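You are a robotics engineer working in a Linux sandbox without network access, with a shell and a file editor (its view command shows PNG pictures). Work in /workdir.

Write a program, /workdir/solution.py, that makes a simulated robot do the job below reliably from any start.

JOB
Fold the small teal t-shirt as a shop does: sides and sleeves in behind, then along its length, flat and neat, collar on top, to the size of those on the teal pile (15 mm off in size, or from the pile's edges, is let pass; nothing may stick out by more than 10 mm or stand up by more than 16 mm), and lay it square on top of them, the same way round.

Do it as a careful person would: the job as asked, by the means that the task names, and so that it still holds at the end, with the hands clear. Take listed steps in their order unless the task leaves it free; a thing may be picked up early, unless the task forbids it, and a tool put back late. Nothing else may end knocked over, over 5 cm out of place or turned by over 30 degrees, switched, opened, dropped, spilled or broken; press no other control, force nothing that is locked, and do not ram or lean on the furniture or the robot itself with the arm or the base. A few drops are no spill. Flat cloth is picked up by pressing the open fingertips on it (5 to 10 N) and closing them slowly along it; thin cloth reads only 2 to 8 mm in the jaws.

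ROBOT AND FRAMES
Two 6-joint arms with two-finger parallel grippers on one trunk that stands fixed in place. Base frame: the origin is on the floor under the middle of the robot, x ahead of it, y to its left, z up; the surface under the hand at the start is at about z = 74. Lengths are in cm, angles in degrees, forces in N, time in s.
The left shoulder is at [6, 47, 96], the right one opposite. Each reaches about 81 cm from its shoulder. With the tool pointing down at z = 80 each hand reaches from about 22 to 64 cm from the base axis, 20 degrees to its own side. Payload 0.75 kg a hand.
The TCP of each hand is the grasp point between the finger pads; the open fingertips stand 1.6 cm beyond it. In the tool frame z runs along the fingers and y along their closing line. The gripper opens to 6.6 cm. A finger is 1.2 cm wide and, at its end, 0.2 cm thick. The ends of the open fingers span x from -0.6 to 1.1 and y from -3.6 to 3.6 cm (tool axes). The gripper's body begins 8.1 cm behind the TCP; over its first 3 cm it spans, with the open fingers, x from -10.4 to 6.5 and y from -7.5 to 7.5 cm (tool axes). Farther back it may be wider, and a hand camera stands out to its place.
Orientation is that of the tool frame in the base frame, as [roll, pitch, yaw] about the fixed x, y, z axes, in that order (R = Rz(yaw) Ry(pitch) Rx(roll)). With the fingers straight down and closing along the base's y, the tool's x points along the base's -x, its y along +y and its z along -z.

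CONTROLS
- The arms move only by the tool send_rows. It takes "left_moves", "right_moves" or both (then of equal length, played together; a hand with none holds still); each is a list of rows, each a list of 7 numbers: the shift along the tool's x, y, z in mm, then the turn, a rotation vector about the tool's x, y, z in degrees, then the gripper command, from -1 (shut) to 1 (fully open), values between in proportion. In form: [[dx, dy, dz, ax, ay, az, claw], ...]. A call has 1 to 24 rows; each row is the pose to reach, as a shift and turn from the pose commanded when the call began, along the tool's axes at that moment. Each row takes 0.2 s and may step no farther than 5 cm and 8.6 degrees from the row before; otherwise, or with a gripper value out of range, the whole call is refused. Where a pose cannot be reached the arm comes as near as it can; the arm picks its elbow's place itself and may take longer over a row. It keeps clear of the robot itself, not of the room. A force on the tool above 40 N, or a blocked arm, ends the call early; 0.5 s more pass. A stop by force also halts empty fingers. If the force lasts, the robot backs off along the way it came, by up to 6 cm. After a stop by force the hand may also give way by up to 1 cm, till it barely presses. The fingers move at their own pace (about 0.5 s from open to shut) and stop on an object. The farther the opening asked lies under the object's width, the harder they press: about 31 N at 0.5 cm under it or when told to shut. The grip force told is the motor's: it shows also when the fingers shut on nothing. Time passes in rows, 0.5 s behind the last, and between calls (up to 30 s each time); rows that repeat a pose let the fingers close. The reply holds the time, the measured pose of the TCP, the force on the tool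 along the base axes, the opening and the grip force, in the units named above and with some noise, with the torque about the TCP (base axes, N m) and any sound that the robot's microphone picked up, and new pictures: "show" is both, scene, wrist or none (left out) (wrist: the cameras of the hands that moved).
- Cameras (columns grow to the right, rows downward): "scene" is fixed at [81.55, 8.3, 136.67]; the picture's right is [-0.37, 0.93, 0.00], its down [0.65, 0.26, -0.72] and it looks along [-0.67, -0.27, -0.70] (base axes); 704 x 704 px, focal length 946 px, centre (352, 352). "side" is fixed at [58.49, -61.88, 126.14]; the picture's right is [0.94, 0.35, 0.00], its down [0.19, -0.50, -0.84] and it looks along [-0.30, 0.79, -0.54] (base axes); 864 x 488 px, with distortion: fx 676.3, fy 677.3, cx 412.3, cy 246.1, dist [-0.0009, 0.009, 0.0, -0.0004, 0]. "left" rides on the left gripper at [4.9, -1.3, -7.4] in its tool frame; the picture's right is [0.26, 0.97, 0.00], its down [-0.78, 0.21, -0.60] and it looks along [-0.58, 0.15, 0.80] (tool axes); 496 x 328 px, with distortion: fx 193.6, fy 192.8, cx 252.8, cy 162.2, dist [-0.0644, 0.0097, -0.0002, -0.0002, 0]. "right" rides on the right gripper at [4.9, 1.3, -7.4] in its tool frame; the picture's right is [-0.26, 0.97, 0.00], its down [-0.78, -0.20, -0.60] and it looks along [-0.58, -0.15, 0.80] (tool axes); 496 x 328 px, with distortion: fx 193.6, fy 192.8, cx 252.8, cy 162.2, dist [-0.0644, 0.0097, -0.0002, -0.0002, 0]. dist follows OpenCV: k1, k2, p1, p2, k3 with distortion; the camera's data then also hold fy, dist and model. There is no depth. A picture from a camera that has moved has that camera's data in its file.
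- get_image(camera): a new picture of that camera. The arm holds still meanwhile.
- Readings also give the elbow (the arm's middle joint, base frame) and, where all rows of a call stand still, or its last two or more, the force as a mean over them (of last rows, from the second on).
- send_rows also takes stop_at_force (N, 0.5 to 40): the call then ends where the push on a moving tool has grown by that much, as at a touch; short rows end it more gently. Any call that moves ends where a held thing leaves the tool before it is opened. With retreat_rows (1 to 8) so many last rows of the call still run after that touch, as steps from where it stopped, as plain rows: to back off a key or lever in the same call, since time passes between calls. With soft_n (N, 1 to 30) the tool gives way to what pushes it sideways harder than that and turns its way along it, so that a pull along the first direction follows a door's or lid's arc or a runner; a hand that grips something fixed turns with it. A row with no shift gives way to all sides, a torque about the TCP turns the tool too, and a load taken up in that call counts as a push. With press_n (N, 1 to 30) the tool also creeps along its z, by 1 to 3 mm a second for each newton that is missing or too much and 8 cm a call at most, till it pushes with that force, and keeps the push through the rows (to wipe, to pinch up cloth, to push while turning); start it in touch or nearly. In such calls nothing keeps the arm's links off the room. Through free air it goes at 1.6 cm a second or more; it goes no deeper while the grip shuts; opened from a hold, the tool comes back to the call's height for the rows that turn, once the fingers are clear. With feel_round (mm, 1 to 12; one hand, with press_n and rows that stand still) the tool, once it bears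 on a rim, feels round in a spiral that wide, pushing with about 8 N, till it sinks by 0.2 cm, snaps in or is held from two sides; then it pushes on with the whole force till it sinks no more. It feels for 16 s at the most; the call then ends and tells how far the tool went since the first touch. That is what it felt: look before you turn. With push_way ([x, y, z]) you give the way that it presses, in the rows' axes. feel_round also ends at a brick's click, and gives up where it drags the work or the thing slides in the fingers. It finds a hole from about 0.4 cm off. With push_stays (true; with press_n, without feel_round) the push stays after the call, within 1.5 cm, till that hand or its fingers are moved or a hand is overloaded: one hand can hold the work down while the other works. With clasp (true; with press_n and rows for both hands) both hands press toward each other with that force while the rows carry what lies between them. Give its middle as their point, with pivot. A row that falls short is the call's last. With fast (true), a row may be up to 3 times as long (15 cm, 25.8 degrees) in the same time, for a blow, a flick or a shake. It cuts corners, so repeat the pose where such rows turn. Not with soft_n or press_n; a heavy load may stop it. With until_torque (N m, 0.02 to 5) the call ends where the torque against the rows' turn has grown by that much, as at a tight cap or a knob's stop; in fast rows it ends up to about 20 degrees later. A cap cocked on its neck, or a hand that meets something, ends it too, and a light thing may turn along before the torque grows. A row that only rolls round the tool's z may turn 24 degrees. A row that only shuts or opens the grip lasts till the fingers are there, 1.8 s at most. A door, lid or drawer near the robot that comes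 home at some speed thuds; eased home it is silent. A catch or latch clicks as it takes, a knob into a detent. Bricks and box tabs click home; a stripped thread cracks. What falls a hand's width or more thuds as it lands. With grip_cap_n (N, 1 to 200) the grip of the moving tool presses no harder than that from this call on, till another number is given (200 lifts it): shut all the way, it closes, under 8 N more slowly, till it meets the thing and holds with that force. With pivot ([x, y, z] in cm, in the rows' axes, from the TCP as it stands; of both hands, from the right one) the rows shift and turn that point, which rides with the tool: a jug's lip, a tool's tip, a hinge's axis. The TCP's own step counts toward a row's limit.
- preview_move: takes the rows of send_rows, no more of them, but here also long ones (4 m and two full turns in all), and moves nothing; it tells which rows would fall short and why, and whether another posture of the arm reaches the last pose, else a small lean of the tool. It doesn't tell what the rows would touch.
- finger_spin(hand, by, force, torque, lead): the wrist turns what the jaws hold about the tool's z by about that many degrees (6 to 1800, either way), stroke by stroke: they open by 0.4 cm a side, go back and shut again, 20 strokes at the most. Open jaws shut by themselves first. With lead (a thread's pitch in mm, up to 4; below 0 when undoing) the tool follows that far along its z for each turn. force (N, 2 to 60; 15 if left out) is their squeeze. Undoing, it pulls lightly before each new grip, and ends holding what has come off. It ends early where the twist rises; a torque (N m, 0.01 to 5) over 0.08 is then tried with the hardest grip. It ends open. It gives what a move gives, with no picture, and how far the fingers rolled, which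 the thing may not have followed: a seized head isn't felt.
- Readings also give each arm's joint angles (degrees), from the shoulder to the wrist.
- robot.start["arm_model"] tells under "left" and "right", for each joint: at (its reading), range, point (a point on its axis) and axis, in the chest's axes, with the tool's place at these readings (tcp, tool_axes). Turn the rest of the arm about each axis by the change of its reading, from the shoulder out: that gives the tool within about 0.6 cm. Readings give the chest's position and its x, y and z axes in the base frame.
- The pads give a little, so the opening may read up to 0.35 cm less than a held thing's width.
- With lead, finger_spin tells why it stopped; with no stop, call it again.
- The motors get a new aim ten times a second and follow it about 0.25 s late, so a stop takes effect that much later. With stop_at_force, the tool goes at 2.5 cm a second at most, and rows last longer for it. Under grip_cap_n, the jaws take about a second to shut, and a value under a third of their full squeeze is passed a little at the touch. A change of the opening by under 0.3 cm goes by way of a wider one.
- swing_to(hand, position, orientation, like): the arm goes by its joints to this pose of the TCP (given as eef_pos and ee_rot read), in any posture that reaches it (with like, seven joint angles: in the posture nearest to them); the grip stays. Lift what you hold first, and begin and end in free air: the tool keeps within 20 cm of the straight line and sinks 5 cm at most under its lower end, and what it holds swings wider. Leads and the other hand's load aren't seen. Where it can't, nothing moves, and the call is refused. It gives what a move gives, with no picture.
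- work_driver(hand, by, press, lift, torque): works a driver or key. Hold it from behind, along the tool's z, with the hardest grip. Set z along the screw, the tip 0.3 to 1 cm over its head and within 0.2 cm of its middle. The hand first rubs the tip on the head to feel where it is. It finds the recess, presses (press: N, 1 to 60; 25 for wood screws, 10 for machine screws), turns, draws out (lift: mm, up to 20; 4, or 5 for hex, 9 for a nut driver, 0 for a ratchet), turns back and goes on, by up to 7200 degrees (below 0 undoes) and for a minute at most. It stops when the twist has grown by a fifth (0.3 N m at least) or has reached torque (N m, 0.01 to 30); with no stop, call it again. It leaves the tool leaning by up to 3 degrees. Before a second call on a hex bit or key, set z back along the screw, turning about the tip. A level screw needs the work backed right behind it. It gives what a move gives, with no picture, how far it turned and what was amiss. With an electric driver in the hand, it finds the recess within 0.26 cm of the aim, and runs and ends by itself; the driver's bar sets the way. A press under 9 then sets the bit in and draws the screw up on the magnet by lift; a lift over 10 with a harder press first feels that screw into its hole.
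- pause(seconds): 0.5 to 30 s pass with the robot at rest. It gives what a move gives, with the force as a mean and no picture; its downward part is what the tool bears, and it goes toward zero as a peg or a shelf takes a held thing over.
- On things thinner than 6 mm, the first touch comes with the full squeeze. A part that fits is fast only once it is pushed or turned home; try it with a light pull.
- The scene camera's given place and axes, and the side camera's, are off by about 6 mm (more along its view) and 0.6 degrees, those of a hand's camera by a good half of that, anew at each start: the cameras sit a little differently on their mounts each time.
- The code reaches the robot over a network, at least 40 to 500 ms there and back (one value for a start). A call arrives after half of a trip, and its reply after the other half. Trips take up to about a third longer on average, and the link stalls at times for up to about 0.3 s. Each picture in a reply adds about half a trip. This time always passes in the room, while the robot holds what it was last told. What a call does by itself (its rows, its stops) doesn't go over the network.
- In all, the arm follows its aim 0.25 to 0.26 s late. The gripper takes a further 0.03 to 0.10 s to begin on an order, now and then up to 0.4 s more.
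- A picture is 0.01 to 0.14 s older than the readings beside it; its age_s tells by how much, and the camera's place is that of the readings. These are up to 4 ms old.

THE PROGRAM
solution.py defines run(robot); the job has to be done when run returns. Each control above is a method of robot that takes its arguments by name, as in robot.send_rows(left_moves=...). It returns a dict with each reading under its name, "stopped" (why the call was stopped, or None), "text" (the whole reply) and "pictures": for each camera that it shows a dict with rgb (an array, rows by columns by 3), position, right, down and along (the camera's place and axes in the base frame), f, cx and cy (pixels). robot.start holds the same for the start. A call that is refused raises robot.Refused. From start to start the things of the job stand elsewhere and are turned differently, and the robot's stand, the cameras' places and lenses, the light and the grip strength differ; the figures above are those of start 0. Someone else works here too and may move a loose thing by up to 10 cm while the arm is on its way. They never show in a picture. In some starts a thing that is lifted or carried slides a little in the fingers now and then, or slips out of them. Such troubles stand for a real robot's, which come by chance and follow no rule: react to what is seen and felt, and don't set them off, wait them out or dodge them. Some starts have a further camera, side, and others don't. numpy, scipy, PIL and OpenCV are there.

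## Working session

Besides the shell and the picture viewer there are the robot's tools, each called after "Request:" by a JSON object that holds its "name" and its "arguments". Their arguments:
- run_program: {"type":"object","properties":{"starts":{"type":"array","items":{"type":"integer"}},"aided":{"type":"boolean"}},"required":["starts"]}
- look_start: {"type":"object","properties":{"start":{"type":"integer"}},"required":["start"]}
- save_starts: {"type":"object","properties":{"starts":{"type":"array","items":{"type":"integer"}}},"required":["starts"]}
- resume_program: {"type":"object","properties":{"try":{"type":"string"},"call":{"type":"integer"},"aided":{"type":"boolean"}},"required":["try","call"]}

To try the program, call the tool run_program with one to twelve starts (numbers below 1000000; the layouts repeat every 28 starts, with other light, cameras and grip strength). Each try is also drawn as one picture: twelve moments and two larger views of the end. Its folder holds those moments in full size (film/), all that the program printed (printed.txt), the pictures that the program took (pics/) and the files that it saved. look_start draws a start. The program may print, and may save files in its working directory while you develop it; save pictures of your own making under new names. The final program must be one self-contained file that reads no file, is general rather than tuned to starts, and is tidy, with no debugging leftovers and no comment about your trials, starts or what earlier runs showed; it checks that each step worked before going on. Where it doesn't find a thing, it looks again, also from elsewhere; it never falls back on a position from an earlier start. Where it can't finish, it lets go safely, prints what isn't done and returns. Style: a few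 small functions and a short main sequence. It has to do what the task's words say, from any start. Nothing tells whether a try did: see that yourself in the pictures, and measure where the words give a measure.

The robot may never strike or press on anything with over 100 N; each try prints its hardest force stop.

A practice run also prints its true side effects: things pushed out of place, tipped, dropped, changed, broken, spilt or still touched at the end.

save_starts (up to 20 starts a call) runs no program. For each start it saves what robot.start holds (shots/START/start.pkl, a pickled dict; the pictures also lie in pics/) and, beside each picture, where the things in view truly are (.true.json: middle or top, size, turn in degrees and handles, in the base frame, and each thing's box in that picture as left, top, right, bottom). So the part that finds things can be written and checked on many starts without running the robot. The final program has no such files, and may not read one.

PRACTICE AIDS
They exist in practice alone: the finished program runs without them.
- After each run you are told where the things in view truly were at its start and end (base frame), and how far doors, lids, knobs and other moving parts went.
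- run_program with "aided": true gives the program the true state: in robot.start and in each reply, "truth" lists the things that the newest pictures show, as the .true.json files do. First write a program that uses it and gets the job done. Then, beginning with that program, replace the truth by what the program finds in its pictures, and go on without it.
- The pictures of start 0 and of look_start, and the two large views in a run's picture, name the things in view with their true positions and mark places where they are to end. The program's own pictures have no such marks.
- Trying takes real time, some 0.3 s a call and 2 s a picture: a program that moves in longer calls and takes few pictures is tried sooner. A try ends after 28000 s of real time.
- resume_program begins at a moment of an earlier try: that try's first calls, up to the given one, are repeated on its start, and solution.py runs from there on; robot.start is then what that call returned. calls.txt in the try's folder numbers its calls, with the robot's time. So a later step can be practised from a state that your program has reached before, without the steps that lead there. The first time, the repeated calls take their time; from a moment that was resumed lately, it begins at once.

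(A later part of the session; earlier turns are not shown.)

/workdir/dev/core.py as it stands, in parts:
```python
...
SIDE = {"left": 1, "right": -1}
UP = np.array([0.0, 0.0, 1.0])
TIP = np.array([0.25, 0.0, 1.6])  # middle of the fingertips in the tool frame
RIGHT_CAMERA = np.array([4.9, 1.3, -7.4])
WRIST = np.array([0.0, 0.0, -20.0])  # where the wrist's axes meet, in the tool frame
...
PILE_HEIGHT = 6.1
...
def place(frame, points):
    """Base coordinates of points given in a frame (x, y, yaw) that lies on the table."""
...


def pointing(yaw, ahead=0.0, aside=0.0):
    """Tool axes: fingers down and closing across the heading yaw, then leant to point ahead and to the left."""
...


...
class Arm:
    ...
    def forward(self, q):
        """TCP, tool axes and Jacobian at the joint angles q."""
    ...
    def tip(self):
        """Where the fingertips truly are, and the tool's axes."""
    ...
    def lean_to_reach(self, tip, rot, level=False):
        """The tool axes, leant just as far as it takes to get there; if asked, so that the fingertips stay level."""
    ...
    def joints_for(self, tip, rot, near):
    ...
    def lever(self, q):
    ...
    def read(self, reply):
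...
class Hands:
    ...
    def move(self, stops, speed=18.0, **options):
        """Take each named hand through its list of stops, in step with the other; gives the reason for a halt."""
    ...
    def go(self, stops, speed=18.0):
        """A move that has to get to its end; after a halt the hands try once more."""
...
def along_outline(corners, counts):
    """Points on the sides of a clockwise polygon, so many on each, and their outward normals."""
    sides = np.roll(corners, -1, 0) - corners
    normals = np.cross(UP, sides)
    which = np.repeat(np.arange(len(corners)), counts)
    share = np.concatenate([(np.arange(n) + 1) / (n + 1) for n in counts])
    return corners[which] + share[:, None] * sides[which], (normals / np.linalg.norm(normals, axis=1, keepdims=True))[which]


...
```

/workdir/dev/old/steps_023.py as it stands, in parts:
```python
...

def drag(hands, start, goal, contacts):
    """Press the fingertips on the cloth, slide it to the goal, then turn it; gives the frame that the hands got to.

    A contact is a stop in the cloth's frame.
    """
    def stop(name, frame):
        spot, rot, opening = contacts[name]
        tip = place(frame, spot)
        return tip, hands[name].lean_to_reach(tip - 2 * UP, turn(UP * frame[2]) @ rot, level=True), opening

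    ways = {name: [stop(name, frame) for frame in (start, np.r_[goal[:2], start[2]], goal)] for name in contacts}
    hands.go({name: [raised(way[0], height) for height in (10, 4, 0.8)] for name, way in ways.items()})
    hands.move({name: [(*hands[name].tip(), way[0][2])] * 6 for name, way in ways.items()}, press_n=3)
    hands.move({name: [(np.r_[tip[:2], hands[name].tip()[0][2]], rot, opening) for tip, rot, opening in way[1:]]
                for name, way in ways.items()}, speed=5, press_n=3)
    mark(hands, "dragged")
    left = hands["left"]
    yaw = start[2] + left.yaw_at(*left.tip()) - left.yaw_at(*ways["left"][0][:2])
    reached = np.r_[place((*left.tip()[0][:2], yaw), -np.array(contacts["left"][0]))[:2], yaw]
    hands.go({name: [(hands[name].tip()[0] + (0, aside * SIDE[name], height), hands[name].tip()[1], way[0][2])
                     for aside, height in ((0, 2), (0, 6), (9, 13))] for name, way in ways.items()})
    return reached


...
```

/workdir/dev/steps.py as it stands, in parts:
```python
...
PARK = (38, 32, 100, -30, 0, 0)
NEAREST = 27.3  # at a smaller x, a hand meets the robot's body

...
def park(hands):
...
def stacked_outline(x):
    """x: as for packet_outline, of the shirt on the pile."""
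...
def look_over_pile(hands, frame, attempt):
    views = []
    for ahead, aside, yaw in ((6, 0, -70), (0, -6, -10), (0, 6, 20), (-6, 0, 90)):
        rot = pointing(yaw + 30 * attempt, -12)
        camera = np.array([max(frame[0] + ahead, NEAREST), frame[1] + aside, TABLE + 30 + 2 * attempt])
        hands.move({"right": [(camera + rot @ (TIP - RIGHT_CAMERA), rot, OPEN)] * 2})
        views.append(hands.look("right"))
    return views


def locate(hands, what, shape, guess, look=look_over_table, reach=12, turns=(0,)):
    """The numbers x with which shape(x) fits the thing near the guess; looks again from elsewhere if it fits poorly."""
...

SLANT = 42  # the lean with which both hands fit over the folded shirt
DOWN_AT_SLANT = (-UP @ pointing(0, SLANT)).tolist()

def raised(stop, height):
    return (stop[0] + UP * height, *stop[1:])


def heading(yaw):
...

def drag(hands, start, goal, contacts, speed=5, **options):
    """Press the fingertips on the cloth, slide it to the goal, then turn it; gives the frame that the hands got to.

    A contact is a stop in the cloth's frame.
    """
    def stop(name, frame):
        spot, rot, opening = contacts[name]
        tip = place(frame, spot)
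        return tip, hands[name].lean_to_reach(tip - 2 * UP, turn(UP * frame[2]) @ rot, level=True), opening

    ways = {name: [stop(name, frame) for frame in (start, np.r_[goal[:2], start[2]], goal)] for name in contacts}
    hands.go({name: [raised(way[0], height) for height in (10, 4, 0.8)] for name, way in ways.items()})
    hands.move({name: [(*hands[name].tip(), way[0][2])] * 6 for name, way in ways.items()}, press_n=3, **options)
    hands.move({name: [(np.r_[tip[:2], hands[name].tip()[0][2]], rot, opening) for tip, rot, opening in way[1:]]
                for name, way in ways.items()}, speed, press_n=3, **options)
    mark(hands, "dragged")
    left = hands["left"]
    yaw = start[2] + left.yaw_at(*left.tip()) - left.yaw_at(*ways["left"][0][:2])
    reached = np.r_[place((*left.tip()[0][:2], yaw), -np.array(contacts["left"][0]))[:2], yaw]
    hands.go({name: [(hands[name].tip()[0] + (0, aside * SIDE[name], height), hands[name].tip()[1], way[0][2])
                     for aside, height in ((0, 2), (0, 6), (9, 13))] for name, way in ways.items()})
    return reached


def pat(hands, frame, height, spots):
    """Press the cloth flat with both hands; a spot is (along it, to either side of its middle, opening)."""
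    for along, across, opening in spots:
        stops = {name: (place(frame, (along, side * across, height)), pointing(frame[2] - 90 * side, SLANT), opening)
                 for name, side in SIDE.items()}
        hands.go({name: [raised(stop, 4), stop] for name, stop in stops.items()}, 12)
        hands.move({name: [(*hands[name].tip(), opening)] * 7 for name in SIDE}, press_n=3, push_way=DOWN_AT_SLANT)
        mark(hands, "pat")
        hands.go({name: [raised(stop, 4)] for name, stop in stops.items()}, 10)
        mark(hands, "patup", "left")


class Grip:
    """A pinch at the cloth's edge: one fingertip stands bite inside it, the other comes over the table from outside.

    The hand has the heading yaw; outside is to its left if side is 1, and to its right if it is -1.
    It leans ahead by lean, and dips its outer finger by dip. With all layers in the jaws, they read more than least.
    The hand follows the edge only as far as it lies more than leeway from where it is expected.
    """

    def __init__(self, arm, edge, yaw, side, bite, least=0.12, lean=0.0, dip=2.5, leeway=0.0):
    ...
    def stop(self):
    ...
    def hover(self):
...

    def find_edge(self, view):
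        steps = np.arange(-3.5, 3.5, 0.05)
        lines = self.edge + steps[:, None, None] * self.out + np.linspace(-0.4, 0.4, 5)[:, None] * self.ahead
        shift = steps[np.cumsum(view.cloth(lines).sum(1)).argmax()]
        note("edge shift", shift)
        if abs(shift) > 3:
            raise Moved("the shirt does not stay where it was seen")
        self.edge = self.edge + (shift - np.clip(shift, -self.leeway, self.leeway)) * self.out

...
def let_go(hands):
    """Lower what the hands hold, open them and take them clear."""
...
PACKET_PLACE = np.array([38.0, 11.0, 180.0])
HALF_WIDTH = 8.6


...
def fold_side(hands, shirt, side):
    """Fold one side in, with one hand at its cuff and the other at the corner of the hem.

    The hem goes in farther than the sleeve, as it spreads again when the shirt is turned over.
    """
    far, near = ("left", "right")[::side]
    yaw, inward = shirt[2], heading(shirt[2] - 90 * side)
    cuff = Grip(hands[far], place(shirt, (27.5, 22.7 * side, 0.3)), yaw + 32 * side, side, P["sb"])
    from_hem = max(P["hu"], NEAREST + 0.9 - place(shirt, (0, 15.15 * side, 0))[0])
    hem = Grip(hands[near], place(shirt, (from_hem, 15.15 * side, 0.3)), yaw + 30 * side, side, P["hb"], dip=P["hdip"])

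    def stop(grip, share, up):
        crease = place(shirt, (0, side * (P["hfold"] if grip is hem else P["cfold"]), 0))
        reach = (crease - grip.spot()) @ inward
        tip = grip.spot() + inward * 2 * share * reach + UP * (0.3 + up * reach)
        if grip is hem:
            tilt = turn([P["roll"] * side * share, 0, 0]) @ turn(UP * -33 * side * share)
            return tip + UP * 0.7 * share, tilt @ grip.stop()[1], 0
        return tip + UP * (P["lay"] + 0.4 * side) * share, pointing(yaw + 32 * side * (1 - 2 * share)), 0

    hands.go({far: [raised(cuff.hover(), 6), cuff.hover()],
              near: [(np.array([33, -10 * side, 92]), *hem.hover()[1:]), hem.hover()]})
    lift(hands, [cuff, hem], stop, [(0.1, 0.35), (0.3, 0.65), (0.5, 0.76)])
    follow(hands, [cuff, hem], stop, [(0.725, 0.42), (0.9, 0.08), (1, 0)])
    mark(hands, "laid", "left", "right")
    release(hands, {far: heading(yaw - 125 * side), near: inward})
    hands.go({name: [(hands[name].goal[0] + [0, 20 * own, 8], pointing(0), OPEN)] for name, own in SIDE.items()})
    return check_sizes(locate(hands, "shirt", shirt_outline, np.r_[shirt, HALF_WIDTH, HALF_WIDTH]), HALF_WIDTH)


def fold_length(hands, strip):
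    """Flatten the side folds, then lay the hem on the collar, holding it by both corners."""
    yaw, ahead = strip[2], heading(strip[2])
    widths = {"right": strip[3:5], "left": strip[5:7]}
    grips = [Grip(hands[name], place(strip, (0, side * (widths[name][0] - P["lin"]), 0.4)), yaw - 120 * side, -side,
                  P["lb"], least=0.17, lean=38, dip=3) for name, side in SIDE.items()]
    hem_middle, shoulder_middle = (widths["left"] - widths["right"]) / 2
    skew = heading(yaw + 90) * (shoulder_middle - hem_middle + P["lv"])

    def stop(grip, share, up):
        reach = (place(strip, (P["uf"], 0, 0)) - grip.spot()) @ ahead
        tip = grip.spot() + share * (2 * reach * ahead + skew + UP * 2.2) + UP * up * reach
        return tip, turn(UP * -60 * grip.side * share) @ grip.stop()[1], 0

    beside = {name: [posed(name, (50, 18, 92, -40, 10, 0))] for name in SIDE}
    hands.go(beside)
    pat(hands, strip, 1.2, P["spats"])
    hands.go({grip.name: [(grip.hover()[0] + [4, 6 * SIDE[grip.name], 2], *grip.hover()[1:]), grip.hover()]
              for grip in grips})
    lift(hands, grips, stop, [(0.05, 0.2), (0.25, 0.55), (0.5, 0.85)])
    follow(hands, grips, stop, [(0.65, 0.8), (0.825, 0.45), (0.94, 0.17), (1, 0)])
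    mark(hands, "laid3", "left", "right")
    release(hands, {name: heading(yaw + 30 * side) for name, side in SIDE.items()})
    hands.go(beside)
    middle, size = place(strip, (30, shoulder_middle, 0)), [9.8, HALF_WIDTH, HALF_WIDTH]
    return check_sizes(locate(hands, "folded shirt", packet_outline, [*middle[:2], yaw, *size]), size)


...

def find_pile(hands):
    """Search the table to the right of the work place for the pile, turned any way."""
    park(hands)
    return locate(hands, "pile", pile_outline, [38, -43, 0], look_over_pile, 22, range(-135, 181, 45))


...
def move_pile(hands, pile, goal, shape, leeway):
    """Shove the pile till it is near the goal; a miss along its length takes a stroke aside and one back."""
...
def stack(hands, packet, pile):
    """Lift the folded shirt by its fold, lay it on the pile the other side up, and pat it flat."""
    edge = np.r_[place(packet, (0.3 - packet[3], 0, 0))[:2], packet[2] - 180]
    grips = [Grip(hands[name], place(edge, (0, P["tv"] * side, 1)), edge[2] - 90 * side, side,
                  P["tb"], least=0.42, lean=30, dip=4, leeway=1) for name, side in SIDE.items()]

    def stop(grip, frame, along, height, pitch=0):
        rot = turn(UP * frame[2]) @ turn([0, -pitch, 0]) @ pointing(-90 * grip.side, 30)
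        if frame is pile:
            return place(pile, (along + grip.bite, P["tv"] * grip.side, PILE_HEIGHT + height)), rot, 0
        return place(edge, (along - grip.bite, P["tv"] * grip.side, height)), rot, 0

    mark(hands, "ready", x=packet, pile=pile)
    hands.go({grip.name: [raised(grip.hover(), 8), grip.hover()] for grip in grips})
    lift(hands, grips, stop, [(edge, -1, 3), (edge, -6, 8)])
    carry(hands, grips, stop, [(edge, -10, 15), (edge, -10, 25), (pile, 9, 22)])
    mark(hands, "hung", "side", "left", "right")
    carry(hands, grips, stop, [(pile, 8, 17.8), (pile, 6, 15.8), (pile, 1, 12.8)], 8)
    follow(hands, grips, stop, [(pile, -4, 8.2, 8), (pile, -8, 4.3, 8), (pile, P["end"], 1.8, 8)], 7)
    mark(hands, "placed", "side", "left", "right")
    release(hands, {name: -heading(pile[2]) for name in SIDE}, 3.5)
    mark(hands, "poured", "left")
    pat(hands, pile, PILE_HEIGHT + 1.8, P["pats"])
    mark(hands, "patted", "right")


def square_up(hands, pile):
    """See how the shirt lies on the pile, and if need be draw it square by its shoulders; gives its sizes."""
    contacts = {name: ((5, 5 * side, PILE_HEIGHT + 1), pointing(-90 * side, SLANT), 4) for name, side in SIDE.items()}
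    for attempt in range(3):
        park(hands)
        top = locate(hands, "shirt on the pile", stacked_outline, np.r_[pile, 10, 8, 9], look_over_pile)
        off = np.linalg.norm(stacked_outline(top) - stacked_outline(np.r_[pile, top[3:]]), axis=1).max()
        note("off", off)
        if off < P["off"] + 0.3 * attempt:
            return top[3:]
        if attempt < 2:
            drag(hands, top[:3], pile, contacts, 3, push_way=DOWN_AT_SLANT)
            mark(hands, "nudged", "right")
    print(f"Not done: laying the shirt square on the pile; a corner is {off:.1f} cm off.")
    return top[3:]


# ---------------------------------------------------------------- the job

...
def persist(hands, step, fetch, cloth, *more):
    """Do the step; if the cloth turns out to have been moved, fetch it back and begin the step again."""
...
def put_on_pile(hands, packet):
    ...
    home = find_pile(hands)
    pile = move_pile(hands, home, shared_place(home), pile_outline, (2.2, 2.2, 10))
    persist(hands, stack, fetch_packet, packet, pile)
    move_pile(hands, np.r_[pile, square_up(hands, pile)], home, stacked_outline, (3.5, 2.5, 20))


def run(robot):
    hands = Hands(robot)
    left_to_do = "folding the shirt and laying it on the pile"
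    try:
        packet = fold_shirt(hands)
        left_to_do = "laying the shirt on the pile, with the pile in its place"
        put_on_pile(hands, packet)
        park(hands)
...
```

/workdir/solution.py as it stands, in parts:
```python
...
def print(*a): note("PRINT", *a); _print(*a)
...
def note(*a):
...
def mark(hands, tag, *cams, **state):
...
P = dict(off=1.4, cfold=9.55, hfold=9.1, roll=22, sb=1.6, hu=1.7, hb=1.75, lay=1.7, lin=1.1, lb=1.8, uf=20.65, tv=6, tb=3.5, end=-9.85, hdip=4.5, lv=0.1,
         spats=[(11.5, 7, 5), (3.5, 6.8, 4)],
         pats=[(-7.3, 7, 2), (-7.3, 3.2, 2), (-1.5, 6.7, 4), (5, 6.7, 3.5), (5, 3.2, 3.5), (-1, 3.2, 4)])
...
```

```bash
cd /workdir && cp dev/steps.py dev/old/steps_024.py && python3 - <<'EOF'
s=open('dev/steps.py').read()
def rep(a,b):
    global s
    assert s.count(a)==1,(a,s.count(a)); s=s.replace(a,b)
def block(start,end,new):
    global s
    i=s.index(start); j=s.index(end,i); s=s[:i]+new+s[j:]
rep('def drag(hands, start, goal, contacts, speed=5, **options):','def drag(hands, start, goal, contacts):')
rep('''for name, way in ways.items()}, press_n=3, **options)''','''for name, way in ways.items()}, press_n=3)''')
rep('''speed, press_n=3, **options)''','''speed=5, press_n=3)''')
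block('SLANT = 42','def raised','')
block('def pat(','class Grip','''def pat(hands, frame, height, spots, goal=None):
    """Press the cloth flat with both hands, drawing it toward the goal if there is one.

    A spot is (along the cloth, to either side of its middle, opening).
    """
    downward = {"press_n": 3, "push_way": (-UP @ pointing(0, 42)).tolist()}
    for along, across, opening in spots:
        points = {name: (along, side * across, height) for name, side in SIDE.items()}
        stops = {name: (place(frame, points[name]), pointing(frame[2] - 90 * side, 42), opening)
                 for name, side in SIDE.items()}
        hands.go({name: [raised(stop, 4), stop] for name, stop in stops.items()}, 12)
        hands.move({name: [(*hands[name].tip(), opening)] * 7 for name in SIDE}, **downward)
        mark(hands, "pat")
        if goal is not None:
            pulls = {name: 1.3 * (place(goal, points[name]) - stops[name][0]) for name in SIDE}  # the arms give a little
            hands.move({name: [shifted((*hands[name].tip(), opening), pulls[name])] * 2 for name in SIDE}, 3, **downward)
            stops = {name: shifted(stops[name], pulls[name]) for name in SIDE}
        hands.go({name: [raised(stop, 4)] for name, stop in stops.items()}, 10)
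        mark(hands, "patup", "left")


''')
rep('''def raised(stop, height):
    return (stop[0] + UP * height, *stop[1:])
''','''def shifted(stop, by):
    return (stop[0] + by, *stop[1:])


def raised(stop, height):
    return shifted(stop, UP * height)
''')
rep('''    def find_edge(self, view):''','''    def keep_off_body(self, way):
        """Move the pinch this way along the edge till the hand's camera clears the robot's body."""
        for _ in range(3):
            tcp, rot, _ = self.arm.forward(self.arm.joints_for(*self.stop()[:2], self.arm.q))
            self.edge = self.edge + way * max(0, NEAREST_CAMERA - (tcp + rot @ CAMERA[self.name])[0])

    def find_edge(self, view):''')
rep('''NEAREST = 27.3  # at a smaller x, a hand meets the robot's body''','''NEAREST, NEAREST_CAMERA = 27.3, 20.1  # at a smaller x, a hand or its camera meets the robot's body''')
rep('RIGHT_CAMERA','CAMERA["right"]')
block('    cuff = Grip(','    def stop(grip, share, up):','''    cuff = Grip(hands[far], place(shirt, (27.5, 22.7 * side, 0.3)), yaw + 32 * side, side, bite=1.6)
    hem = Grip(hands[near], place(shirt, (1.9, 15.15 * side, 0.3)), yaw + 30 * side, side, bite=1.75, dip=4.5)
    hem.keep_off_body(heading(yaw))

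''')
rep('(P["hfold"] if grip is hem else P["cfold"])','(HEM_CREASE if grip is hem else SLEEVE_CREASE)')
rep('P["roll"]','22'); rep('P["lay"]','1.7'); rep('P["lin"]','1.1'); rep('P["lb"]','bite=1.8'); rep('P["lv"]','0.1'); rep('P["uf"]','CROSS_CREASE')
rep('P["spats"]','STRIP_PATS'); rep('P["pats"]','TOP_PATS'); rep('P["tb"]','bite=3.5'); rep('P["end"]','-9.85')
s=s.replace('P["tv"]','HALF_SPAN')
rep('''HALF_WIDTH = 8.6
''','''HEM_CREASE, SLEEVE_CREASE = 9.1, 9.55  # the line about which a side swings, from the middle of the shirt
CROSS_CREASE = 20.65  # the line about which the hem swings, from the hem
HALF_WIDTH = 8.6
STRIP_PATS = [(11.5, 7, 5), (3.5, 6.8, 4)]
''')
rep('''def find_pile(hands):''','''HALF_SPAN = 6  # the hands hold the fold this far to either side of its middle
TOP_PATS = [(-7.3, 7, 2), (-7.3, 3.2, 2), (-1.5, 6.7, 4), (5, 6.7, 3.5), (5, 3.2, 3.5), (-1, 3.2, 4)]
HOME_LEEWAY = (3.5, 2.5, 20)


def find_pile(hands):''')
block('def square_up(','# ---------------------------------------------------------------- the job','''def inspect_stack(hands, pile):
    """How the shirt lies on the pile, and how far its worst corner is from where it belongs."""
    park(hands)
    top = locate(hands, "shirt on the pile", stacked_outline, np.r_[pile, 10, 8, 9], look_over_pile)
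    return top, np.linalg.norm(stacked_outline(top) - stacked_outline(np.r_[pile, top[3:]]), axis=1).max()


def square_up(hands, pile):
    """If the shirt lies askew or off the pile's edges, draw it into place by its shoulders; gives its sizes."""
    top, off = inspect_stack(hands, pile)
    for leeway in (1.5, 1.8):
        note("off", off)
        if off > leeway:
            pat(hands, top, PILE_HEIGHT + 1.8, [(4, 5, 4)], goal=pile)
            top, off = inspect_stack(hands, pile)
    length, width = 2 * top[3], top[4] + top[5]
    if off > 2 or abs(length - 19.9) > 1.5 or abs(width - 18) > 1.5:
        print(f"Not done: matching the pile; the shirt is {length:.1f} by {width:.1f} cm, a corner {off:.1f} cm off.")
    return top[3:]


''')
block('    persist(hands, stack,','def run(robot)','''    try:
        persist(hands, stack, fetch_packet, packet, pile)
        sizes = square_up(hands, pile)
    except Trouble:
        let_go(hands)
        move_pile(hands, pile, home, pile_outline, HOME_LEEWAY)
        raise
    move_pile(hands, np.r_[pile, sizes], home, stacked_outline, HOME_LEEWAY)


''')
open('dev/steps.py','w').write(s)
s=open('dev/core.py').read()
rep('RIGHT_CAMERA = np.array([4.9, 1.3, -7.4])','CAMERA = {"left": np.array([4.9, -1.3, -7.4]), "right": np.array([4.9, 1.3, -7.4])}  # in the tool frame')
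s='''"""Fold the teal t-shirt as a shop does and lay it on the teal pile. Lengths are in cm, angles in degrees.

The shirt lies on its front. Its sides are folded in and its hem is laid on its collar; then it is lifted by
that fold and laid on the pile the other side up.
"""
'''+s
open('dev/core.py','w').write(s)
EOF
cat > tools/final.py <<'EOF'
"""Writes the clean solution.py."""
import re
src=open('/workdir/dev/core.py').read()+open('/workdir/dev/steps.py').read()
src=''.join(l for l in src.splitlines(True) if not re.match(r'\s*(mark|note)\(',l))
assert 'P[' not in src and 'tagged' not in src
open('/workdir/solution.py','w').write(src); print(len(src.splitlines()),'lines; longest',max(map(len,src.splitlines())))
EOF
echo > dev/v25.py; python3 tools/build.py v25; timeout 280 python3 tools/dry.py 0 11 23 | cut -c1-200; python3 tools/final.py; sed -n '420,$p' solution.py | grep -n "" | sed -n '1,5p'; python3 -m pyflakes solution.py 2>&1 | head; ls runs/024_start700 runs/024_start700/pics | head -20; head -c 600 runs/024_start700/calls.txt; cat runs/024_start700/pics/$(ls runs/024_start700/pics | grep json | tail -1)
```

```text
   PRINT Not done: folding the shirt and laying it on the pile; the left arm has no posture for [ 30. -14.  74.].
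0 t 84 l margin [115   5  35 150  14  41] q5 34 [37 4s] survey [29.4, -12. q2 [0 0s] {'off': 1.4, 'cfold r margin [115   4  35 162  14  41] q5 41 [0 0s] {'off': 1.4, 'cfold q2 [0 0s] {'off': 1.4, 'cfo
   PRINT Not done: folding the shirt and laying it on the pile; the left arm has no posture for [ 30. -14.  74.].
11 t 79 l margin [115   4  35 162  14  41] q5 40 [0 0s] {'off': 1.4, 'cfold q2 [0 0s] {'off': 1.4, 'cfold r margin [115   4  35 162  14  41] q5 40 [0 0s] {'off': 1.4, 'cfold q2 [0 0s] {'off': 1.4, 'cf
   PRINT Not done: folding the shirt and laying it on the pile; the left arm has no posture for [ 29. -14.  74.].
23 t 79 l margin [115  13  35 162  14  41] q5 40 [0 0s] {'off': 1.4, 'cfold q2 [0 0s] {'off': 1.4, 'cfold r margin [115   5  35 162  14  41] q5 40 [0 0s] {'off': 1.4, 'cfold q2 [0 0s] {'off': 1.4, 'cf
950 lines; longest 124
1:        hands["left"].error, hands["right"].error = np.split(x[3:], 2)
2:    return x[:3], [np.abs(m).mean() if len(m) > 30 else np.inf for m in misses(x)]
3:
4:
5:# ---------------------------------------------------------------- finding things
python3.13: No module named pyflakes
runs/024_start700:
calls.txt
film
film.png
log.pkl
notes.txt
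pics
printed.txt
solution.py

runs/024_start700/pics:
000_left.json
000_left.png
000_right.json
000_right.png
000_scene.json
000_scene.png
000_side.json
000_side.png
003_left.json
1 2.3 s send_rows
2 4.3 s send_rows
3 4.4 s get_image
4 8.0 s send_rows
5 8.1 s get_image
6 10.2 s send_rows
7 10.3 s get_image
8 12.6 s send_rows
9 12.7 s get_image
10 15.6 s send_rows
11 15.8 s get_image
12 18.0 s send_rows
13 18.1 s get_image
14 22.3 s send_rows
15 22.4 s get_image
16 25.7 s send_rows
17 25.8 s get_image
18 28.9 s send_rows
19 29.1 s get_image
20 31.2 s send_rows
21 31.3 s get_image
22 34.8 s send_rows
23 34.9 s get_image
24 37.0 s send_rows
25 37.1 s get_image
26 39.6 s send_rows
27 39.7 s get_image
28 42.6 s send_rows
29 42.7 s get_image
30 44.8 s send_rows
31 44.9 s get_{"position": [82.27, 1.67, 137.28], "right": [-0.2753, 0.9613, 0.0], "down": [0.6835, 0.1958, -0.7032], "along": [-0.676, -0.1936, -0.711], "f": 967.1, "cx": 352.0, "cy": 352.0, "age_s": 0.091}
```

```bash
cd /workdir && python3 - <<'EOF'
s=open('dev/steps.py').read()
def rep(a,b):
    global s
    assert s.count(a)==1,(a,s.count(a)); s=s.replace(a,b)
rep('''    hem.keep_off_body(heading(yaw))
''','')
rep('''    hands.go({far: [raised(cuff.hover(), 6), cuff.hover()],
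              near: [(np.array([33, -10 * side, 92]), *hem.hover()[1:]), hem.hover()]})
''','''    hands.go({far: [raised(cuff.hover(), 6)], near: [(np.array([33, -10 * side, 92]), *hem.hover()[1:])]})
    hem.keep_off_body(heading(yaw))
    note("from hem", (hem.edge - place(shirt, (0, 0, 0))) @ heading(yaw))
    hands.go({far: [cuff.hover()], near: [hem.hover()]})
''')
open('dev/steps.py','w').write(s)
EOF
cat > dev/v25.py <<'EOF'
_inspect = inspect_stack
def inspect_stack(hands, pile):
    top, off = _inspect(hands, pile)
    return top + [0.5, -1.5, -6, 0, 0, 0], 2.2
EOF
python3 tools/build.py v25; timeout 500 python3 tools/dry.py 0 8 11 20 23 25 | cut -c1-200; grep "from hem" tmp/dry/notes.txt; python3 tools/final.py; awk 'length>120' solution.py
```

```text
   PRINT Not done: folding the shirt and laying it on the pile; the left arm has no posture for [ 30. -14.  74.].
0 t 87 l margin [114   5  35 150  14  41] q5 34 [37 4s] survey [29.4, -12. q2 [0 0s] {'off': 1.4, 'cfold r margin [115   4  35 163  14  41] q5 41 [0 0s] {'off': 1.4, 'cfold q2 [0 0s] {'off': 1.4, 'cfo
   PRINT Not done: folding the shirt and laying it on the pile; the left arm has no posture for [ 30. -14.  74.].
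8 t 105 l margin [114   4  35 152  14  41] q5 40 [0 0s] {'off': 1.4, 'cfold q2 [0 0s] {'off': 1.4, 'cfold r margin [111   4  35 163  14  41] q5 40 [0 0s] {'off': 1.4, 'cfold q2 [0 0s] {'off': 1.4, 'cf
   PRINT Not done: folding the shirt and laying it on the pile; the left arm has no posture for [ 30. -14.  74.].
11 t 82 l margin [114   4  35 153  14  41] q5 40 [0 0s] {'off': 1.4, 'cfold q2 [0 0s] {'off': 1.4, 'cfold r margin [115   4  35 163  14  41] q5 40 [0 0s] {'off': 1.4, 'cfold q2 [0 0s] {'off': 1.4, 'cf
   PRINT Not done: folding the shirt and laying it on the pile; the left arm has no posture for [ 30. -14.  74.].
20 t 82 l margin [113   4  35 152  14  41] q5 40 [0 0s] {'off': 1.4, 'cfold q2 [0 0s] {'off': 1.4, 'cfold r margin [115   4  35 163  14  41] q5 40 [0 0s] {'off': 1.4, 'cfold q2 [0 0s] {'off': 1.4, 'cf
   PRINT Not done: folding the shirt and laying it on the pile; the left arm has no posture for [ 29. -14.  74.].
23 t 82 l margin [114  13  35 153  14  41] q5 40 [0 0s] {'off': 1.4, 'cfold q2 [0 0s] {'off': 1.4, 'cfold r margin [115   5  35 163  14  41] q5 40 [0 0s] {'off': 1.4, 'cfold q2 [0 0s] {'off': 1.4, 'cf
   PRINT Not done: folding the shirt and laying it on the pile; the left arm has no posture for [ 30. -14.  74.].
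25 t 87 l margin [114   5  35 150  14  41] q5 34 [37 5s] survey [29.39, -12 q2 [0 0s] {'off': 1.4, 'cfold r margin [115   4  35 163  14  41] q5 40 [0 0s] {'off': 1.4, 'cfold q2 [0 0s] {'off': 1.4, 'cf
950 lines; longest 124
                arm.sunk = arm.tip()[1] @ options.get("push_way", UP) * options["press_n"] * (arm.lever(arm.q) / 100) ** 2
        """Seek the step from cloth to table within reach pixels of the points: which have one, its pixel, its normal."""
    return corners[which] + share[:, None] * sides[which], (normals / np.linalg.norm(normals, axis=1, keepdims=True))[which]
    """Shift and turn the polygon shape(guess) to where it best covers the cloth in the views, with table all round it."""
    """Fit the numbers x of the polygon shape(x) to the cloth's edges; also gives the share of it that was seen to fit."""
            pulls = {name: 1.3 * (place(goal, points[name]) - stops[name][0]) for name in SIDE}  # the arms give a little
            hands.move({name: [shifted((*hands[name].tip(), opening), pulls[name])] * 2 for name in SIDE}, 3, **downward)
    """Draw the shirt to the work place by its leading edge, so that it stays smooth: first sideways, then lengthways."""
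```

```bash
cd /workdir && python3 - <<'EOF'
s=open('dev/steps.py').read()
def rep(a,b):
    global s
    assert s.count(a)==1,(a,s.count(a)); s=s.replace(a,b)
rep('''            tcp, rot, _ = self.arm.forward(self.arm.joints_for(*self.stop()[:2], self.arm.q))
''','''            tip, rot, _ = raised(self.stop(), 1)
            tcp, rot, _ = self.arm.forward(self.arm.joints_for(tip, self.arm.lean_to_reach(tip, rot), self.arm.q))
''')
rep('''            pulls = {name: 1.3 * (place(goal, points[name]) - stops[name][0]) for name in SIDE}  # the arms give a little
            hands.move({name: [shifted((*hands[name].tip(), opening), pulls[name])] * 2 for name in SIDE}, 3, **downward)
            stops = {name: shifted(stops[name], pulls[name]) for name in SIDE}
''','''            pull = {name: 1.3 * (place(goal, points[name]) - stops[name][0]) for name in SIDE}  # the arms give way
            hands.move({name: [shifted((*hands[name].tip(), opening), pull[name])] * 2 for name in SIDE}, 3, **downward)
            stops = {name: shifted(stops[name], pull[name]) for name in SIDE}
''')
rep('Draw the shirt to the work place by its leading edge, so that it stays smooth: first sideways, then lengthways.','Draw the shirt to the work place by its leading edge, so that it stays smooth: sideways, then lengthways.')
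open('dev/steps.py','w').write(s)
s=open('dev/core.py').read()
rep('''                arm.sunk = arm.tip()[1] @ options.get("push_way", UP) * options["press_n"] * (arm.lever(arm.q) / 100) ** 2
''','''                push = arm.tip()[1] @ options.get("push_way", UP) * options["press_n"]
                arm.sunk = push * (arm.lever(arm.q) / 100) ** 2
''')
rep('Seek the step from cloth to table within reach pixels of the points: which have one, its pixel, its normal.','Seek a step from cloth to table within reach pixels of the points: which have one, its pixel, its normal.')
rep('''    normals = np.cross(UP, sides)
''','''    normals = np.cross(UP, sides) / np.linalg.norm(sides[:, :2], axis=1, keepdims=True)
''')
rep('(normals / np.linalg.norm(normals, axis=1, keepdims=True))[which]','normals[which]')
rep('to where it best covers the cloth in the views, with table all round it.','to where it best covers the cloth in the views, with table round it.')
rep('also gives the share of it that was seen to fit.','also gives the share of it that fits.')
open('dev/core.py','w').write(s)
EOF
python3 tools/build.py v25; timeout 500 python3 tools/dry.py 0 8 11 20 23 25 | cut -c1-200; grep "from hem" tmp/dry/notes.txt; python3 tools/final.py; awk 'length>120' solution.py
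```

```text
   PRINT Not done: matching the pile; the shirt is 20.0 by 17.0 cm, a corner 2.2 cm off.
0 t 544 l margin [99  0 34 78 14 40] q5 17 [250 13s] poured t 404.8 l q2 [0 0s] {'off': 1.4, 'cfold r margin [98  0 34 77 14 32] q5 17 [132 9s] laid3 t 199.4 l [ q2 [172 10s] fit pile t 281.0
   PRINT Not done: matching the pile; the shirt is 20.0 by 17.0 cm, a corner 2.2 cm off.
8 t 558 l margin [100   0  34  77  14  40] q5 23 [142 10s] laid3 t 217.6 l  q2 [0 0s] {'off': 1.4, 'cfold r margin [98  0 33 79 14 20] q5 13 [142 10s] laid3 t 217.6 l  q2 [182 12s] fit pile t 299.4
   PRINT Not done: matching the pile; the shirt is 20.0 by 17.0 cm, a corner 2.2 cm off.
11 t 534 l margin [99  0 34 78 14 40] q5 21 [131 8s] laid3 t 195.2 l [ q2 [0 0s] {'off': 1.4, 'cfold r margin [98  0 28 76 14 10] q5 14 [246 12s] placed t 394.2 l q2 [171 10s] fit pile t 276.8
   PRINT Not done: matching the pile; the shirt is 20.0 by 17.0 cm, a corner 2.2 cm off.
20 t 536 l margin [100   0  34  77  14  40] q5 23 [131 8s] laid3 t 195.2 l [ q2 [0 0s] {'off': 1.4, 'cfold r margin [98  0 28 76 14 14] q5 12 [131 8s] laid3 t 195.2 l [ q2 [316 15s] ov pile t 521.0 
   PRINT Not done: matching the pile; the shirt is 20.0 by 17.0 cm, a corner 2.2 cm off.
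23 t 534 l margin [100   0  34  78  14  40] q5 22 [131 10s] laid3 t 194.8 l  q2 [0 0s] {'off': 1.4, 'cfold r margin [98  0 28 76 14 13] q5 14 [246 15s] placed t 394.0 l q2 [246 15s] placed t 394.0 l
   PRINT Not done: matching the pile; the shirt is 20.0 by 17.0 cm, a corner 2.2 cm off.
25 t 545 l margin [99  0 34 78 14 40] q5 17 [250 13s] poured t 405.4 l q2 [0 0s] {'off': 1.4, 'cfold r margin [98  0 34 78 14 37] q5 17 [132 9s] laid3 t 199.8 l [ q2 [164 11s] ov pile t 268.2 
[49 6s] from hem 1.9
[77 7s] from hem 1.9
952 lines; longest 120
```

Request:
{"name": "run_program", "arguments": {"starts": [1008,1009,1010,1011,1012,1013,1014,1015,1016,1017,1018,1019], "aided": false}}

```text
start 1008: the program ran to its end; ended at 472 s after 245 calls; force stops 0; side effects: none; picture: runs/025_start1008/film.png
truly, at the start (base frame, cm): small teal t-shirt middle [49.9, -12.0, 74.2], its own corners (two of the hem, then the upper outer ends) [[29.9, -27.8, 74.2], [28.9, 2.4, 74.3], [59.2, 11.4, 74.3], [60.8, -34.6, 74.3]], the middle of its top edge [67.9, -11.4, 74.2], 100% lying open; folded teal t-shirt middle [43.7, -49.2, 79.1], turned -101.0 degrees; folded teal t-shirt middle [43.0, -49.2, 77.0], turned -100.0 degrees; folded teal t-shirt middle [43.5, -49.8, 75.0], turned -102.0 degrees
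truly, at the end (base frame, cm): small teal t-shirt middle [42.5, -49.3, 81.2], its own corners (two of the hem, then the upper outer ends) [[51.6, -46.4, 80.8], [49.3, -60.2, 80.0], [47.9, -46.3, 81.1], [45.5, -53.6, 81.0]], the middle of its top edge [52.4, -50.3, 80.3], 30% lying open; folded teal t-shirt middle [43.3, -49.6, 79.1], turned -104.0 degrees; folded teal t-shirt middle [42.6, -49.4, 77.0], turned -103.0 degrees; folded teal t-shirt middle [42.8, -49.5, 75.0], turned -103.0 degrees

start 1009: the program ran to its end; ended at 435 s after 228 calls; force stops 0; side effects: none; picture: runs/025_start1009/film.png
truly, at the start (base frame, cm): small teal t-shirt middle [42.5, -3.0, 74.2], its own corners (two of the hem, then the upper outer ends) [[22.7, -18.9, 74.2], [21.3, 11.2, 74.3], [51.6, 20.5, 74.3], [53.6, -25.5, 74.3]], the middle of its top edge [60.5, -2.2, 74.2], 100% lying open; folded teal t-shirt middle [34.5, -43.9, 79.1], turned -87.0 degrees; folded teal t-shirt middle [33.9, -43.7, 77.0], turned -86.0 degrees; folded teal t-shirt middle [34.6, -44.4, 75.0], turned -89.0 degrees
truly, at the end (base frame, cm): small teal t-shirt middle [34.3, -43.7, 81.1], its own corners (two of the hem, then the upper outer ends) [[43.2, -35.8, 80.7], [43.3, -51.7, 80.3], [39.0, -40.0, 80.6], [38.0, -48.5, 81.4]], the middle of its top edge [44.1, -43.5, 80.3], 30% lying open; folded teal t-shirt middle [35.0, -43.5, 79.1], turned -90.0 degrees; folded teal t-shirt middle [34.5, -43.3, 77.0], turned -89.0 degrees; folded teal t-shirt middle [34.8, -43.4, 75.0], turned -88.0 degrees

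start 1010: the program ran to its end; ended at 545 s after 245 calls; force stops 0; side effects: none; picture: runs/025_start1010/film.png
truly, at the start (base frame, cm): small teal t-shirt middle [44.9, -7.0, 74.2], its own corners (two of the hem, then the upper outer ends) [[24.9, -22.8, 74.2], [23.9, 7.4, 74.3], [54.2, 16.4, 74.3], [55.8, -29.6, 74.3]], the middle of its top edge [62.9, -6.4, 74.2], 100% lying open; folded teal t-shirt middle [33.1, -36.4, 79.1], turned -89.0 degrees; folded teal t-shirt middle [32.6, -36.3, 77.0], turned -88.0 degrees; folded teal t-shirt middle [33.2, -36.9, 75.0], turned -91.0 degrees
truly, at the end (base frame, cm): small teal t-shirt middle [33.0, -35.6, 81.2], its own corners (two of the hem, then the upper outer ends) [[41.6, -31.7, 80.9], [40.4, -42.1, 80.5], [38.1, -32.5, 81.1], [36.6, -38.8, 81.1]], the middle of its top edge [43.5, -34.7, 80.2], 30% lying open; folded teal t-shirt middle [33.6, -36.1, 79.1], turned -92.0 degrees; folded teal t-shirt middle [33.1, -36.0, 77.0], turned -91.0 degrees; folded teal t-shirt middle [33.4, -36.3, 75.0], turned -92.0 degrees

start 1011: the program ran to its end; ended at 482 s after 220 calls; force stops 0; side effects: none; picture: runs/025_start1011/film.png
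truly, at the start (base frame, cm): small teal t-shirt middle [44.9, -2.0, 74.2], its own corners (two of the hem, then the upper outer ends) [[24.9, -17.8, 74.2], [23.9, 12.4, 74.3], [54.2, 21.4, 74.3], [55.8, -24.6, 74.3]], the middle of its top edge [62.9, -1.4, 74.2], 100% lying open; folded teal t-shirt middle [35.8, -37.5, 79.1], turned -80.0 degrees; folded teal t-shirt middle [35.2, -37.3, 77.0], turned -79.0 degrees; folded teal t-shirt middle [35.9, -37.7, 75.0], turned -81.0 degrees
truly, at the end (base frame, cm): small teal t-shirt middle [34.4, -37.8, 81.1], its own corners (two of the hem, then the upper outer ends) [[42.7, -29.5, 80.9], [43.1, -44.7, 80.4], [38.5, -34.1, 80.6], [38.4, -40.9, 81.0]], the middle of its top edge [44.2, -36.5, 80.3], 31% lying open; folded teal t-shirt middle [35.5, -37.5, 79.1], turned -83.0 degrees; folded teal t-shirt middle [34.9, -37.2, 77.0], turned -82.0 degrees; folded teal t-shirt middle [35.3, -37.4, 75.0], turned -83.0 degrees

start 1012: the program ran to its end; ended at 475 s after 220 calls; force stops 0; side effects: none; picture: runs/025_start1012/film.png
truly, at the start (base frame, cm): small teal t-shirt middle [41.0, 2.0, 74.2], its own corners (two of the hem, then the upper outer ends) [[20.6, -13.2, 74.2], [20.4, 16.9, 74.3], [50.9, 25.1, 74.3], [51.2, -20.9, 74.3]], the middle of its top edge [59.0, 2.1, 74.2], 100% lying open; folded teal t-shirt middle [33.9, -37.0, 79.1], turned -102.0 degrees; folded teal t-shirt middle [33.2, -36.9, 77.0], turned -101.0 degrees; folded teal t-shirt middle [33.6, -37.5, 75.0], turned -104.0 degrees
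truly, at the end (base frame, cm): small teal t-shirt middle [33.1, -37.2, 81.3], its own corners (two of the hem, then the upper outer ends) [[41.8, -33.7, 80.7], [40.2, -46.0, 80.6], [38.0, -33.5, 81.2], [34.8, -42.1, 81.3]], the middle of its top edge [42.5, -40.7, 80.3], 29% lying open; folded teal t-shirt middle [33.9, -36.9, 79.1], turned -106.0 degrees; folded teal t-shirt middle [33.2, -36.7, 77.0], turned -105.0 degrees; folded teal t-shirt middle [33.5, -37.1, 75.0], turned -106.0 degrees

start 1013: the program ran to its end; ended at 442 s after 236 calls; force stops 0; side effects: none; picture: runs/025_start1013/film.png
truly, at the start (base frame, cm): small teal t-shirt middle [44.9, 3.0, 74.2], its own corners (two of the hem, then the upper outer ends) [[24.9, -12.8, 74.2], [23.9, 17.4, 74.3], [54.2, 26.4, 74.3], [55.8, -19.6, 74.3]], the middle of its top edge [62.9, 3.6, 74.2], 100% lying open; folded teal t-shirt middle [44.8, -35.6, 79.1], turned -100.0 degrees; folded teal t-shirt middle [44.1, -35.5, 77.0], turned -99.0 degrees; folded teal t-shirt middle [44.6, -36.1, 75.0], turned -101.0 degrees
truly, at the end (base frame, cm): small teal t-shirt middle [44.1, -36.5, 81.1], its own corners (two of the hem, then the upper outer ends) [[53.6, -29.3, 79.9], [50.1, -45.1, 80.4], [49.7, -34.5, 80.7], [47.3, -42.5, 82.0]], the middle of its top edge [53.7, -39.9, 79.4], 31% lying open; folded teal t-shirt middle [43.8, -35.6, 79.1], turned -103.0 degrees; folded teal t-shirt middle [43.1, -35.5, 77.0], turned -101.0 degrees; folded teal t-shirt middle [43.5, -35.8, 75.0], turned -102.0 degrees

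start 1014: the program ran to its end; ended at 479 s after 242 calls; force stops 0; side effects: none; picture: runs/025_start1014/film.png
truly, at the start (base frame, cm): small teal t-shirt middle [40.3, -1.3, 74.2], its own corners (two of the hem, then the upper outer ends) [[18.9, -15.1, 74.2], [20.7, 15.0, 74.2], [51.8, 21.0, 74.3], [49.0, -24.9, 74.3]], the middle of its top edge [58.3, -2.4, 74.2], 100% lying open; folded teal t-shirt middle [31.0, -42.5, 79.1], turned -91.0 degrees; folded teal t-shirt middle [30.5, -42.5, 77.0], turned -89.0 degrees; folded teal t-shirt middle [31.1, -43.1, 75.0], turned -92.0 degrees
truly, at the end (base frame, cm): small teal t-shirt middle [31.6, -42.3, 81.1], its own corners (two of the hem, then the upper outer ends) [[40.4, -38.6, 80.8], [41.1, -46.9, 80.6], [35.2, -39.0, 81.0], [33.9, -47.4, 81.5]], the middle of its top edge [41.3, -42.0, 80.3], 27% lying open; folded teal t-shirt middle [32.8, -42.7, 79.1], turned -93.0 degrees; folded teal t-shirt middle [32.3, -42.6, 77.0], turned -91.0 degrees; folded teal t-shirt middle [32.6, -42.7, 75.0], turned -93.0 degrees

start 1015: the program ran to its end; ended at 471 s after 223 calls; force stops 0; side effects: none; picture: runs/025_start1015/film.png
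truly, at the start (base frame, cm): small teal t-shirt middle [44.9, -7.0, 74.2], its own corners (two of the hem, then the upper outer ends) [[24.9, -22.8, 74.2], [23.9, 7.4, 74.3], [54.2, 16.4, 74.3], [55.8, -29.6, 74.3]], the middle of its top edge [62.9, -6.4, 74.2], 100% lying open; folded teal t-shirt middle [40.0, -40.5, 79.1], turned -106.0 degrees; folded teal t-shirt middle [39.2, -40.4, 77.0], turned -105.0 degrees; folded teal t-shirt middle [39.6, -41.1, 75.0], turned -108.0 degrees
truly, at the end (base frame, cm): small teal t-shirt middle [39.2, -40.3, 81.2], its own corners (two of the hem, then the upper outer ends) [[49.1, -38.9, 80.8], [45.2, -49.6, 80.4], [44.1, -36.9, 81.2], [40.4, -45.0, 81.4]], the middle of its top edge [49.0, -42.8, 80.5], 28% lying open; folded teal t-shirt middle [39.7, -40.9, 79.1], turned -109.0 degrees; folded teal t-shirt middle [38.9, -40.7, 77.0], turned -107.0 degrees; folded teal t-shirt middle [39.2, -41.0, 75.0], turned -109.0 degrees

start 1016: the program ran to its end; ended at 495 s after 251 calls; force stops 0; side effects: none; picture: runs/025_start1016/film.png
truly, at the start (base frame, cm): small teal t-shirt middle [43.6, -1.8, 74.2], its own corners (two of the hem, then the upper outer ends) [[25.3, -19.5, 74.2], [21.2, 10.3, 74.3], [50.5, 22.3, 74.3], [56.7, -23.3, 74.3]], the middle of its top edge [61.4, 0.6, 74.2], 100% lying open; folded teal t-shirt middle [35.0, -37.4, 79.1], turned -95.0 degrees; folded teal t-shirt middle [34.4, -37.4, 77.0], turned -94.0 degrees; folded teal t-shirt middle [34.9, -38.0, 75.0], turned -96.0 degrees
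truly, at the end (base frame, cm): small teal t-shirt middle [34.3, -37.5, 81.1], its own corners (two of the hem, then the upper outer ends) [[42.9, -33.9, 80.7], [42.5, -46.6, 80.2], [38.5, -34.5, 80.9], [36.3, -42.6, 81.4]], the middle of its top edge [44.4, -38.2, 80.3], 28% lying open; folded teal t-shirt middle [35.0, -37.7, 79.1], turned -97.0 degrees; folded teal t-shirt middle [34.5, -37.6, 77.0], turned -96.0 degrees; folded teal t-shirt middle [34.8, -37.9, 75.0], turned -97.0 degrees

start 1017: the program ran to its end; ended at 439 s after 231 calls; force stops 0; side effects: none; picture: runs/025_start1017/film.png
truly, at the start (base frame, cm): small teal t-shirt middle [39.9, -12.0, 74.2], its own corners (two of the hem, then the upper outer ends) [[19.9, -27.8, 74.2], [18.9, 2.4, 74.3], [49.2, 11.4, 74.3], [50.8, -34.6, 74.3]], the middle of its top edge [57.9, -11.4, 74.2], 100% lying open; folded teal t-shirt middle [34.9, -47.1, 79.1], turned -112.0 degrees; folded teal t-shirt middle [34.0, -46.9, 77.0], turned -110.0 degrees; folded teal t-shirt middle [34.4, -47.7, 75.0], turned -113.0 degrees
truly, at the end (base frame, cm): small teal t-shirt middle [35.2, -47.2, 81.1], its own corners (two of the hem, then the upper outer ends) [[44.5, -43.9, 80.5], [39.5, -56.3, 80.3], [40.2, -45.1, 80.8], [36.6, -51.9, 81.6]], the middle of its top edge [44.6, -51.8, 79.3], 30% lying open; folded teal t-shirt middle [35.1, -47.0, 79.1], turned -114.0 degrees; folded teal t-shirt middle [34.2, -46.8, 77.0], turned -112.0 degrees; folded teal t-shirt middle [34.6, -46.9, 75.0], turned -113.0 degrees

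start 1018: the program ran to its end; ended at 406 s after 226 calls; force stops 0; side effects: none; picture: runs/025_start1018/film.png
truly, at the start (base frame, cm): small teal t-shirt middle [44.9, -2.0, 74.2], its own corners (two of the hem, then the upper outer ends) [[24.9, -17.8, 74.2], [23.9, 12.4, 74.3], [54.2, 21.4, 74.3], [55.8, -24.6, 74.3]], the middle of its top edge [62.9, -1.4, 74.2], 100% lying open; folded teal t-shirt middle [40.2, -38.5, 79.1], turned -114.0 degrees; folded teal t-shirt middle [39.3, -38.4, 77.0], turned -113.0 degrees; folded teal t-shirt middle [39.6, -39.1, 75.0], turned -115.0 degrees
truly, at the end (base frame, cm): small teal t-shirt middle [39.3, -38.3, 81.2], its own corners (two of the hem, then the upper outer ends) [[49.0, -37.4, 80.5], [44.5, -47.3, 80.5], [44.7, -38.2, 80.7], [40.9, -44.0, 81.7]], the middle of its top edge [48.8, -41.6, 80.3], 29% lying open; folded teal t-shirt middle [39.9, -38.7, 79.1], turned -115.0 degrees; folded teal t-shirt middle [38.9, -38.5, 77.0], turned -114.0 degrees; folded teal t-shirt middle [39.2, -38.7, 75.0], turned -115.0 degrees

start 1019: the program ran to its end; ended at 482 s after 228 calls; force stops 0; side effects: none; picture: runs/025_start1019/film.png
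truly, at the start (base frame, cm): small teal t-shirt middle [40.7, 2.9, 74.2], its own corners (two of the hem, then the upper outer ends) [[20.6, -12.6, 74.2], [19.8, 17.5, 74.2], [50.2, 26.2, 74.3], [51.3, -19.9, 74.3]], the middle of its top edge [58.7, 3.4, 74.2], 100% lying open; folded teal t-shirt middle [29.6, -37.3, 79.1], turned -96.0 degrees; folded teal t-shirt middle [29.0, -37.3, 77.0], turned -94.0 degrees; folded teal t-shirt middle [29.6, -37.9, 75.0], turned -97.0 degrees
truly, at the end (base frame, cm): small teal t-shirt middle [31.8, -37.6, 81.2], its own corners (two of the hem, then the upper outer ends) [[39.6, -33.0, 80.5], [37.8, -44.9, 80.3], [35.5, -34.2, 81.8], [35.1, -41.1, 81.2]], the middle of its top edge [41.9, -39.4, 79.5], 30% lying open; folded teal t-shirt middle [31.6, -37.0, 79.1], turned -98.0 degrees; folded teal t-shirt middle [31.1, -36.9, 77.0], turned -97.0 degrees; folded teal t-shirt middle [31.5, -37.3, 75.0], turned -98.0 degrees
```

Request:
{"name": "save_starts", "arguments": {"starts": [1008,1009,1010,1011,1012,1013,1014,1015,1016,1017,1018,1019]}}

```text
shots/1008: start.pkl, pics/000_scene.true.json, pics/000_right.true.json, pics/000_left.true.json, pics/000_side.true.json
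shots/1009: start.pkl, pics/000_scene.true.json, pics/000_right.true.json, pics/000_left.true.json, pics/000_side.true.json
shots/1010: start.pkl, pics/000_scene.true.json, pics/000_right.true.json, pics/000_left.true.json, pics/000_side.true.json
shots/1011: start.pkl, pics/000_scene.true.json, pics/000_right.true.json, pics/000_left.true.json, pics/000_side.true.json
shots/1012: start.pkl, pics/000_scene.true.json, pics/000_right.true.json, pics/000_left.true.json, pics/000_side.true.json
shots/1013: start.pkl, pics/000_scene.true.json, pics/000_right.true.json, pics/000_left.true.json, pics/000_side.true.json
shots/1014: start.pkl, pics/000_scene.true.json, pics/000_right.true.json, pics/000_left.true.json, pics/000_side.true.json
shots/1015: start.pkl, pics/000_scene.true.json, pics/000_right.true.json, pics/000_left.true.json, pics/000_side.true.json
shots/1016: start.pkl, pics/000_scene.true.json, pics/000_right.true.json, pics/000_left.true.json, pics/000_side.true.json
shots/1017: start.pkl, pics/000_scene.true.json, pics/000_right.true.json, pics/000_left.true.json, pics/000_side.true.json
shots/1018: start.pkl, pics/000_scene.true.json, pics/000_right.true.json, pics/000_left.true.json, pics/000_side.true.json
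shots/1019: start.pkl, pics/000_scene.true.json, pics/000_right.true.json, pics/000_left.true.json, pics/000_side.true.json
```

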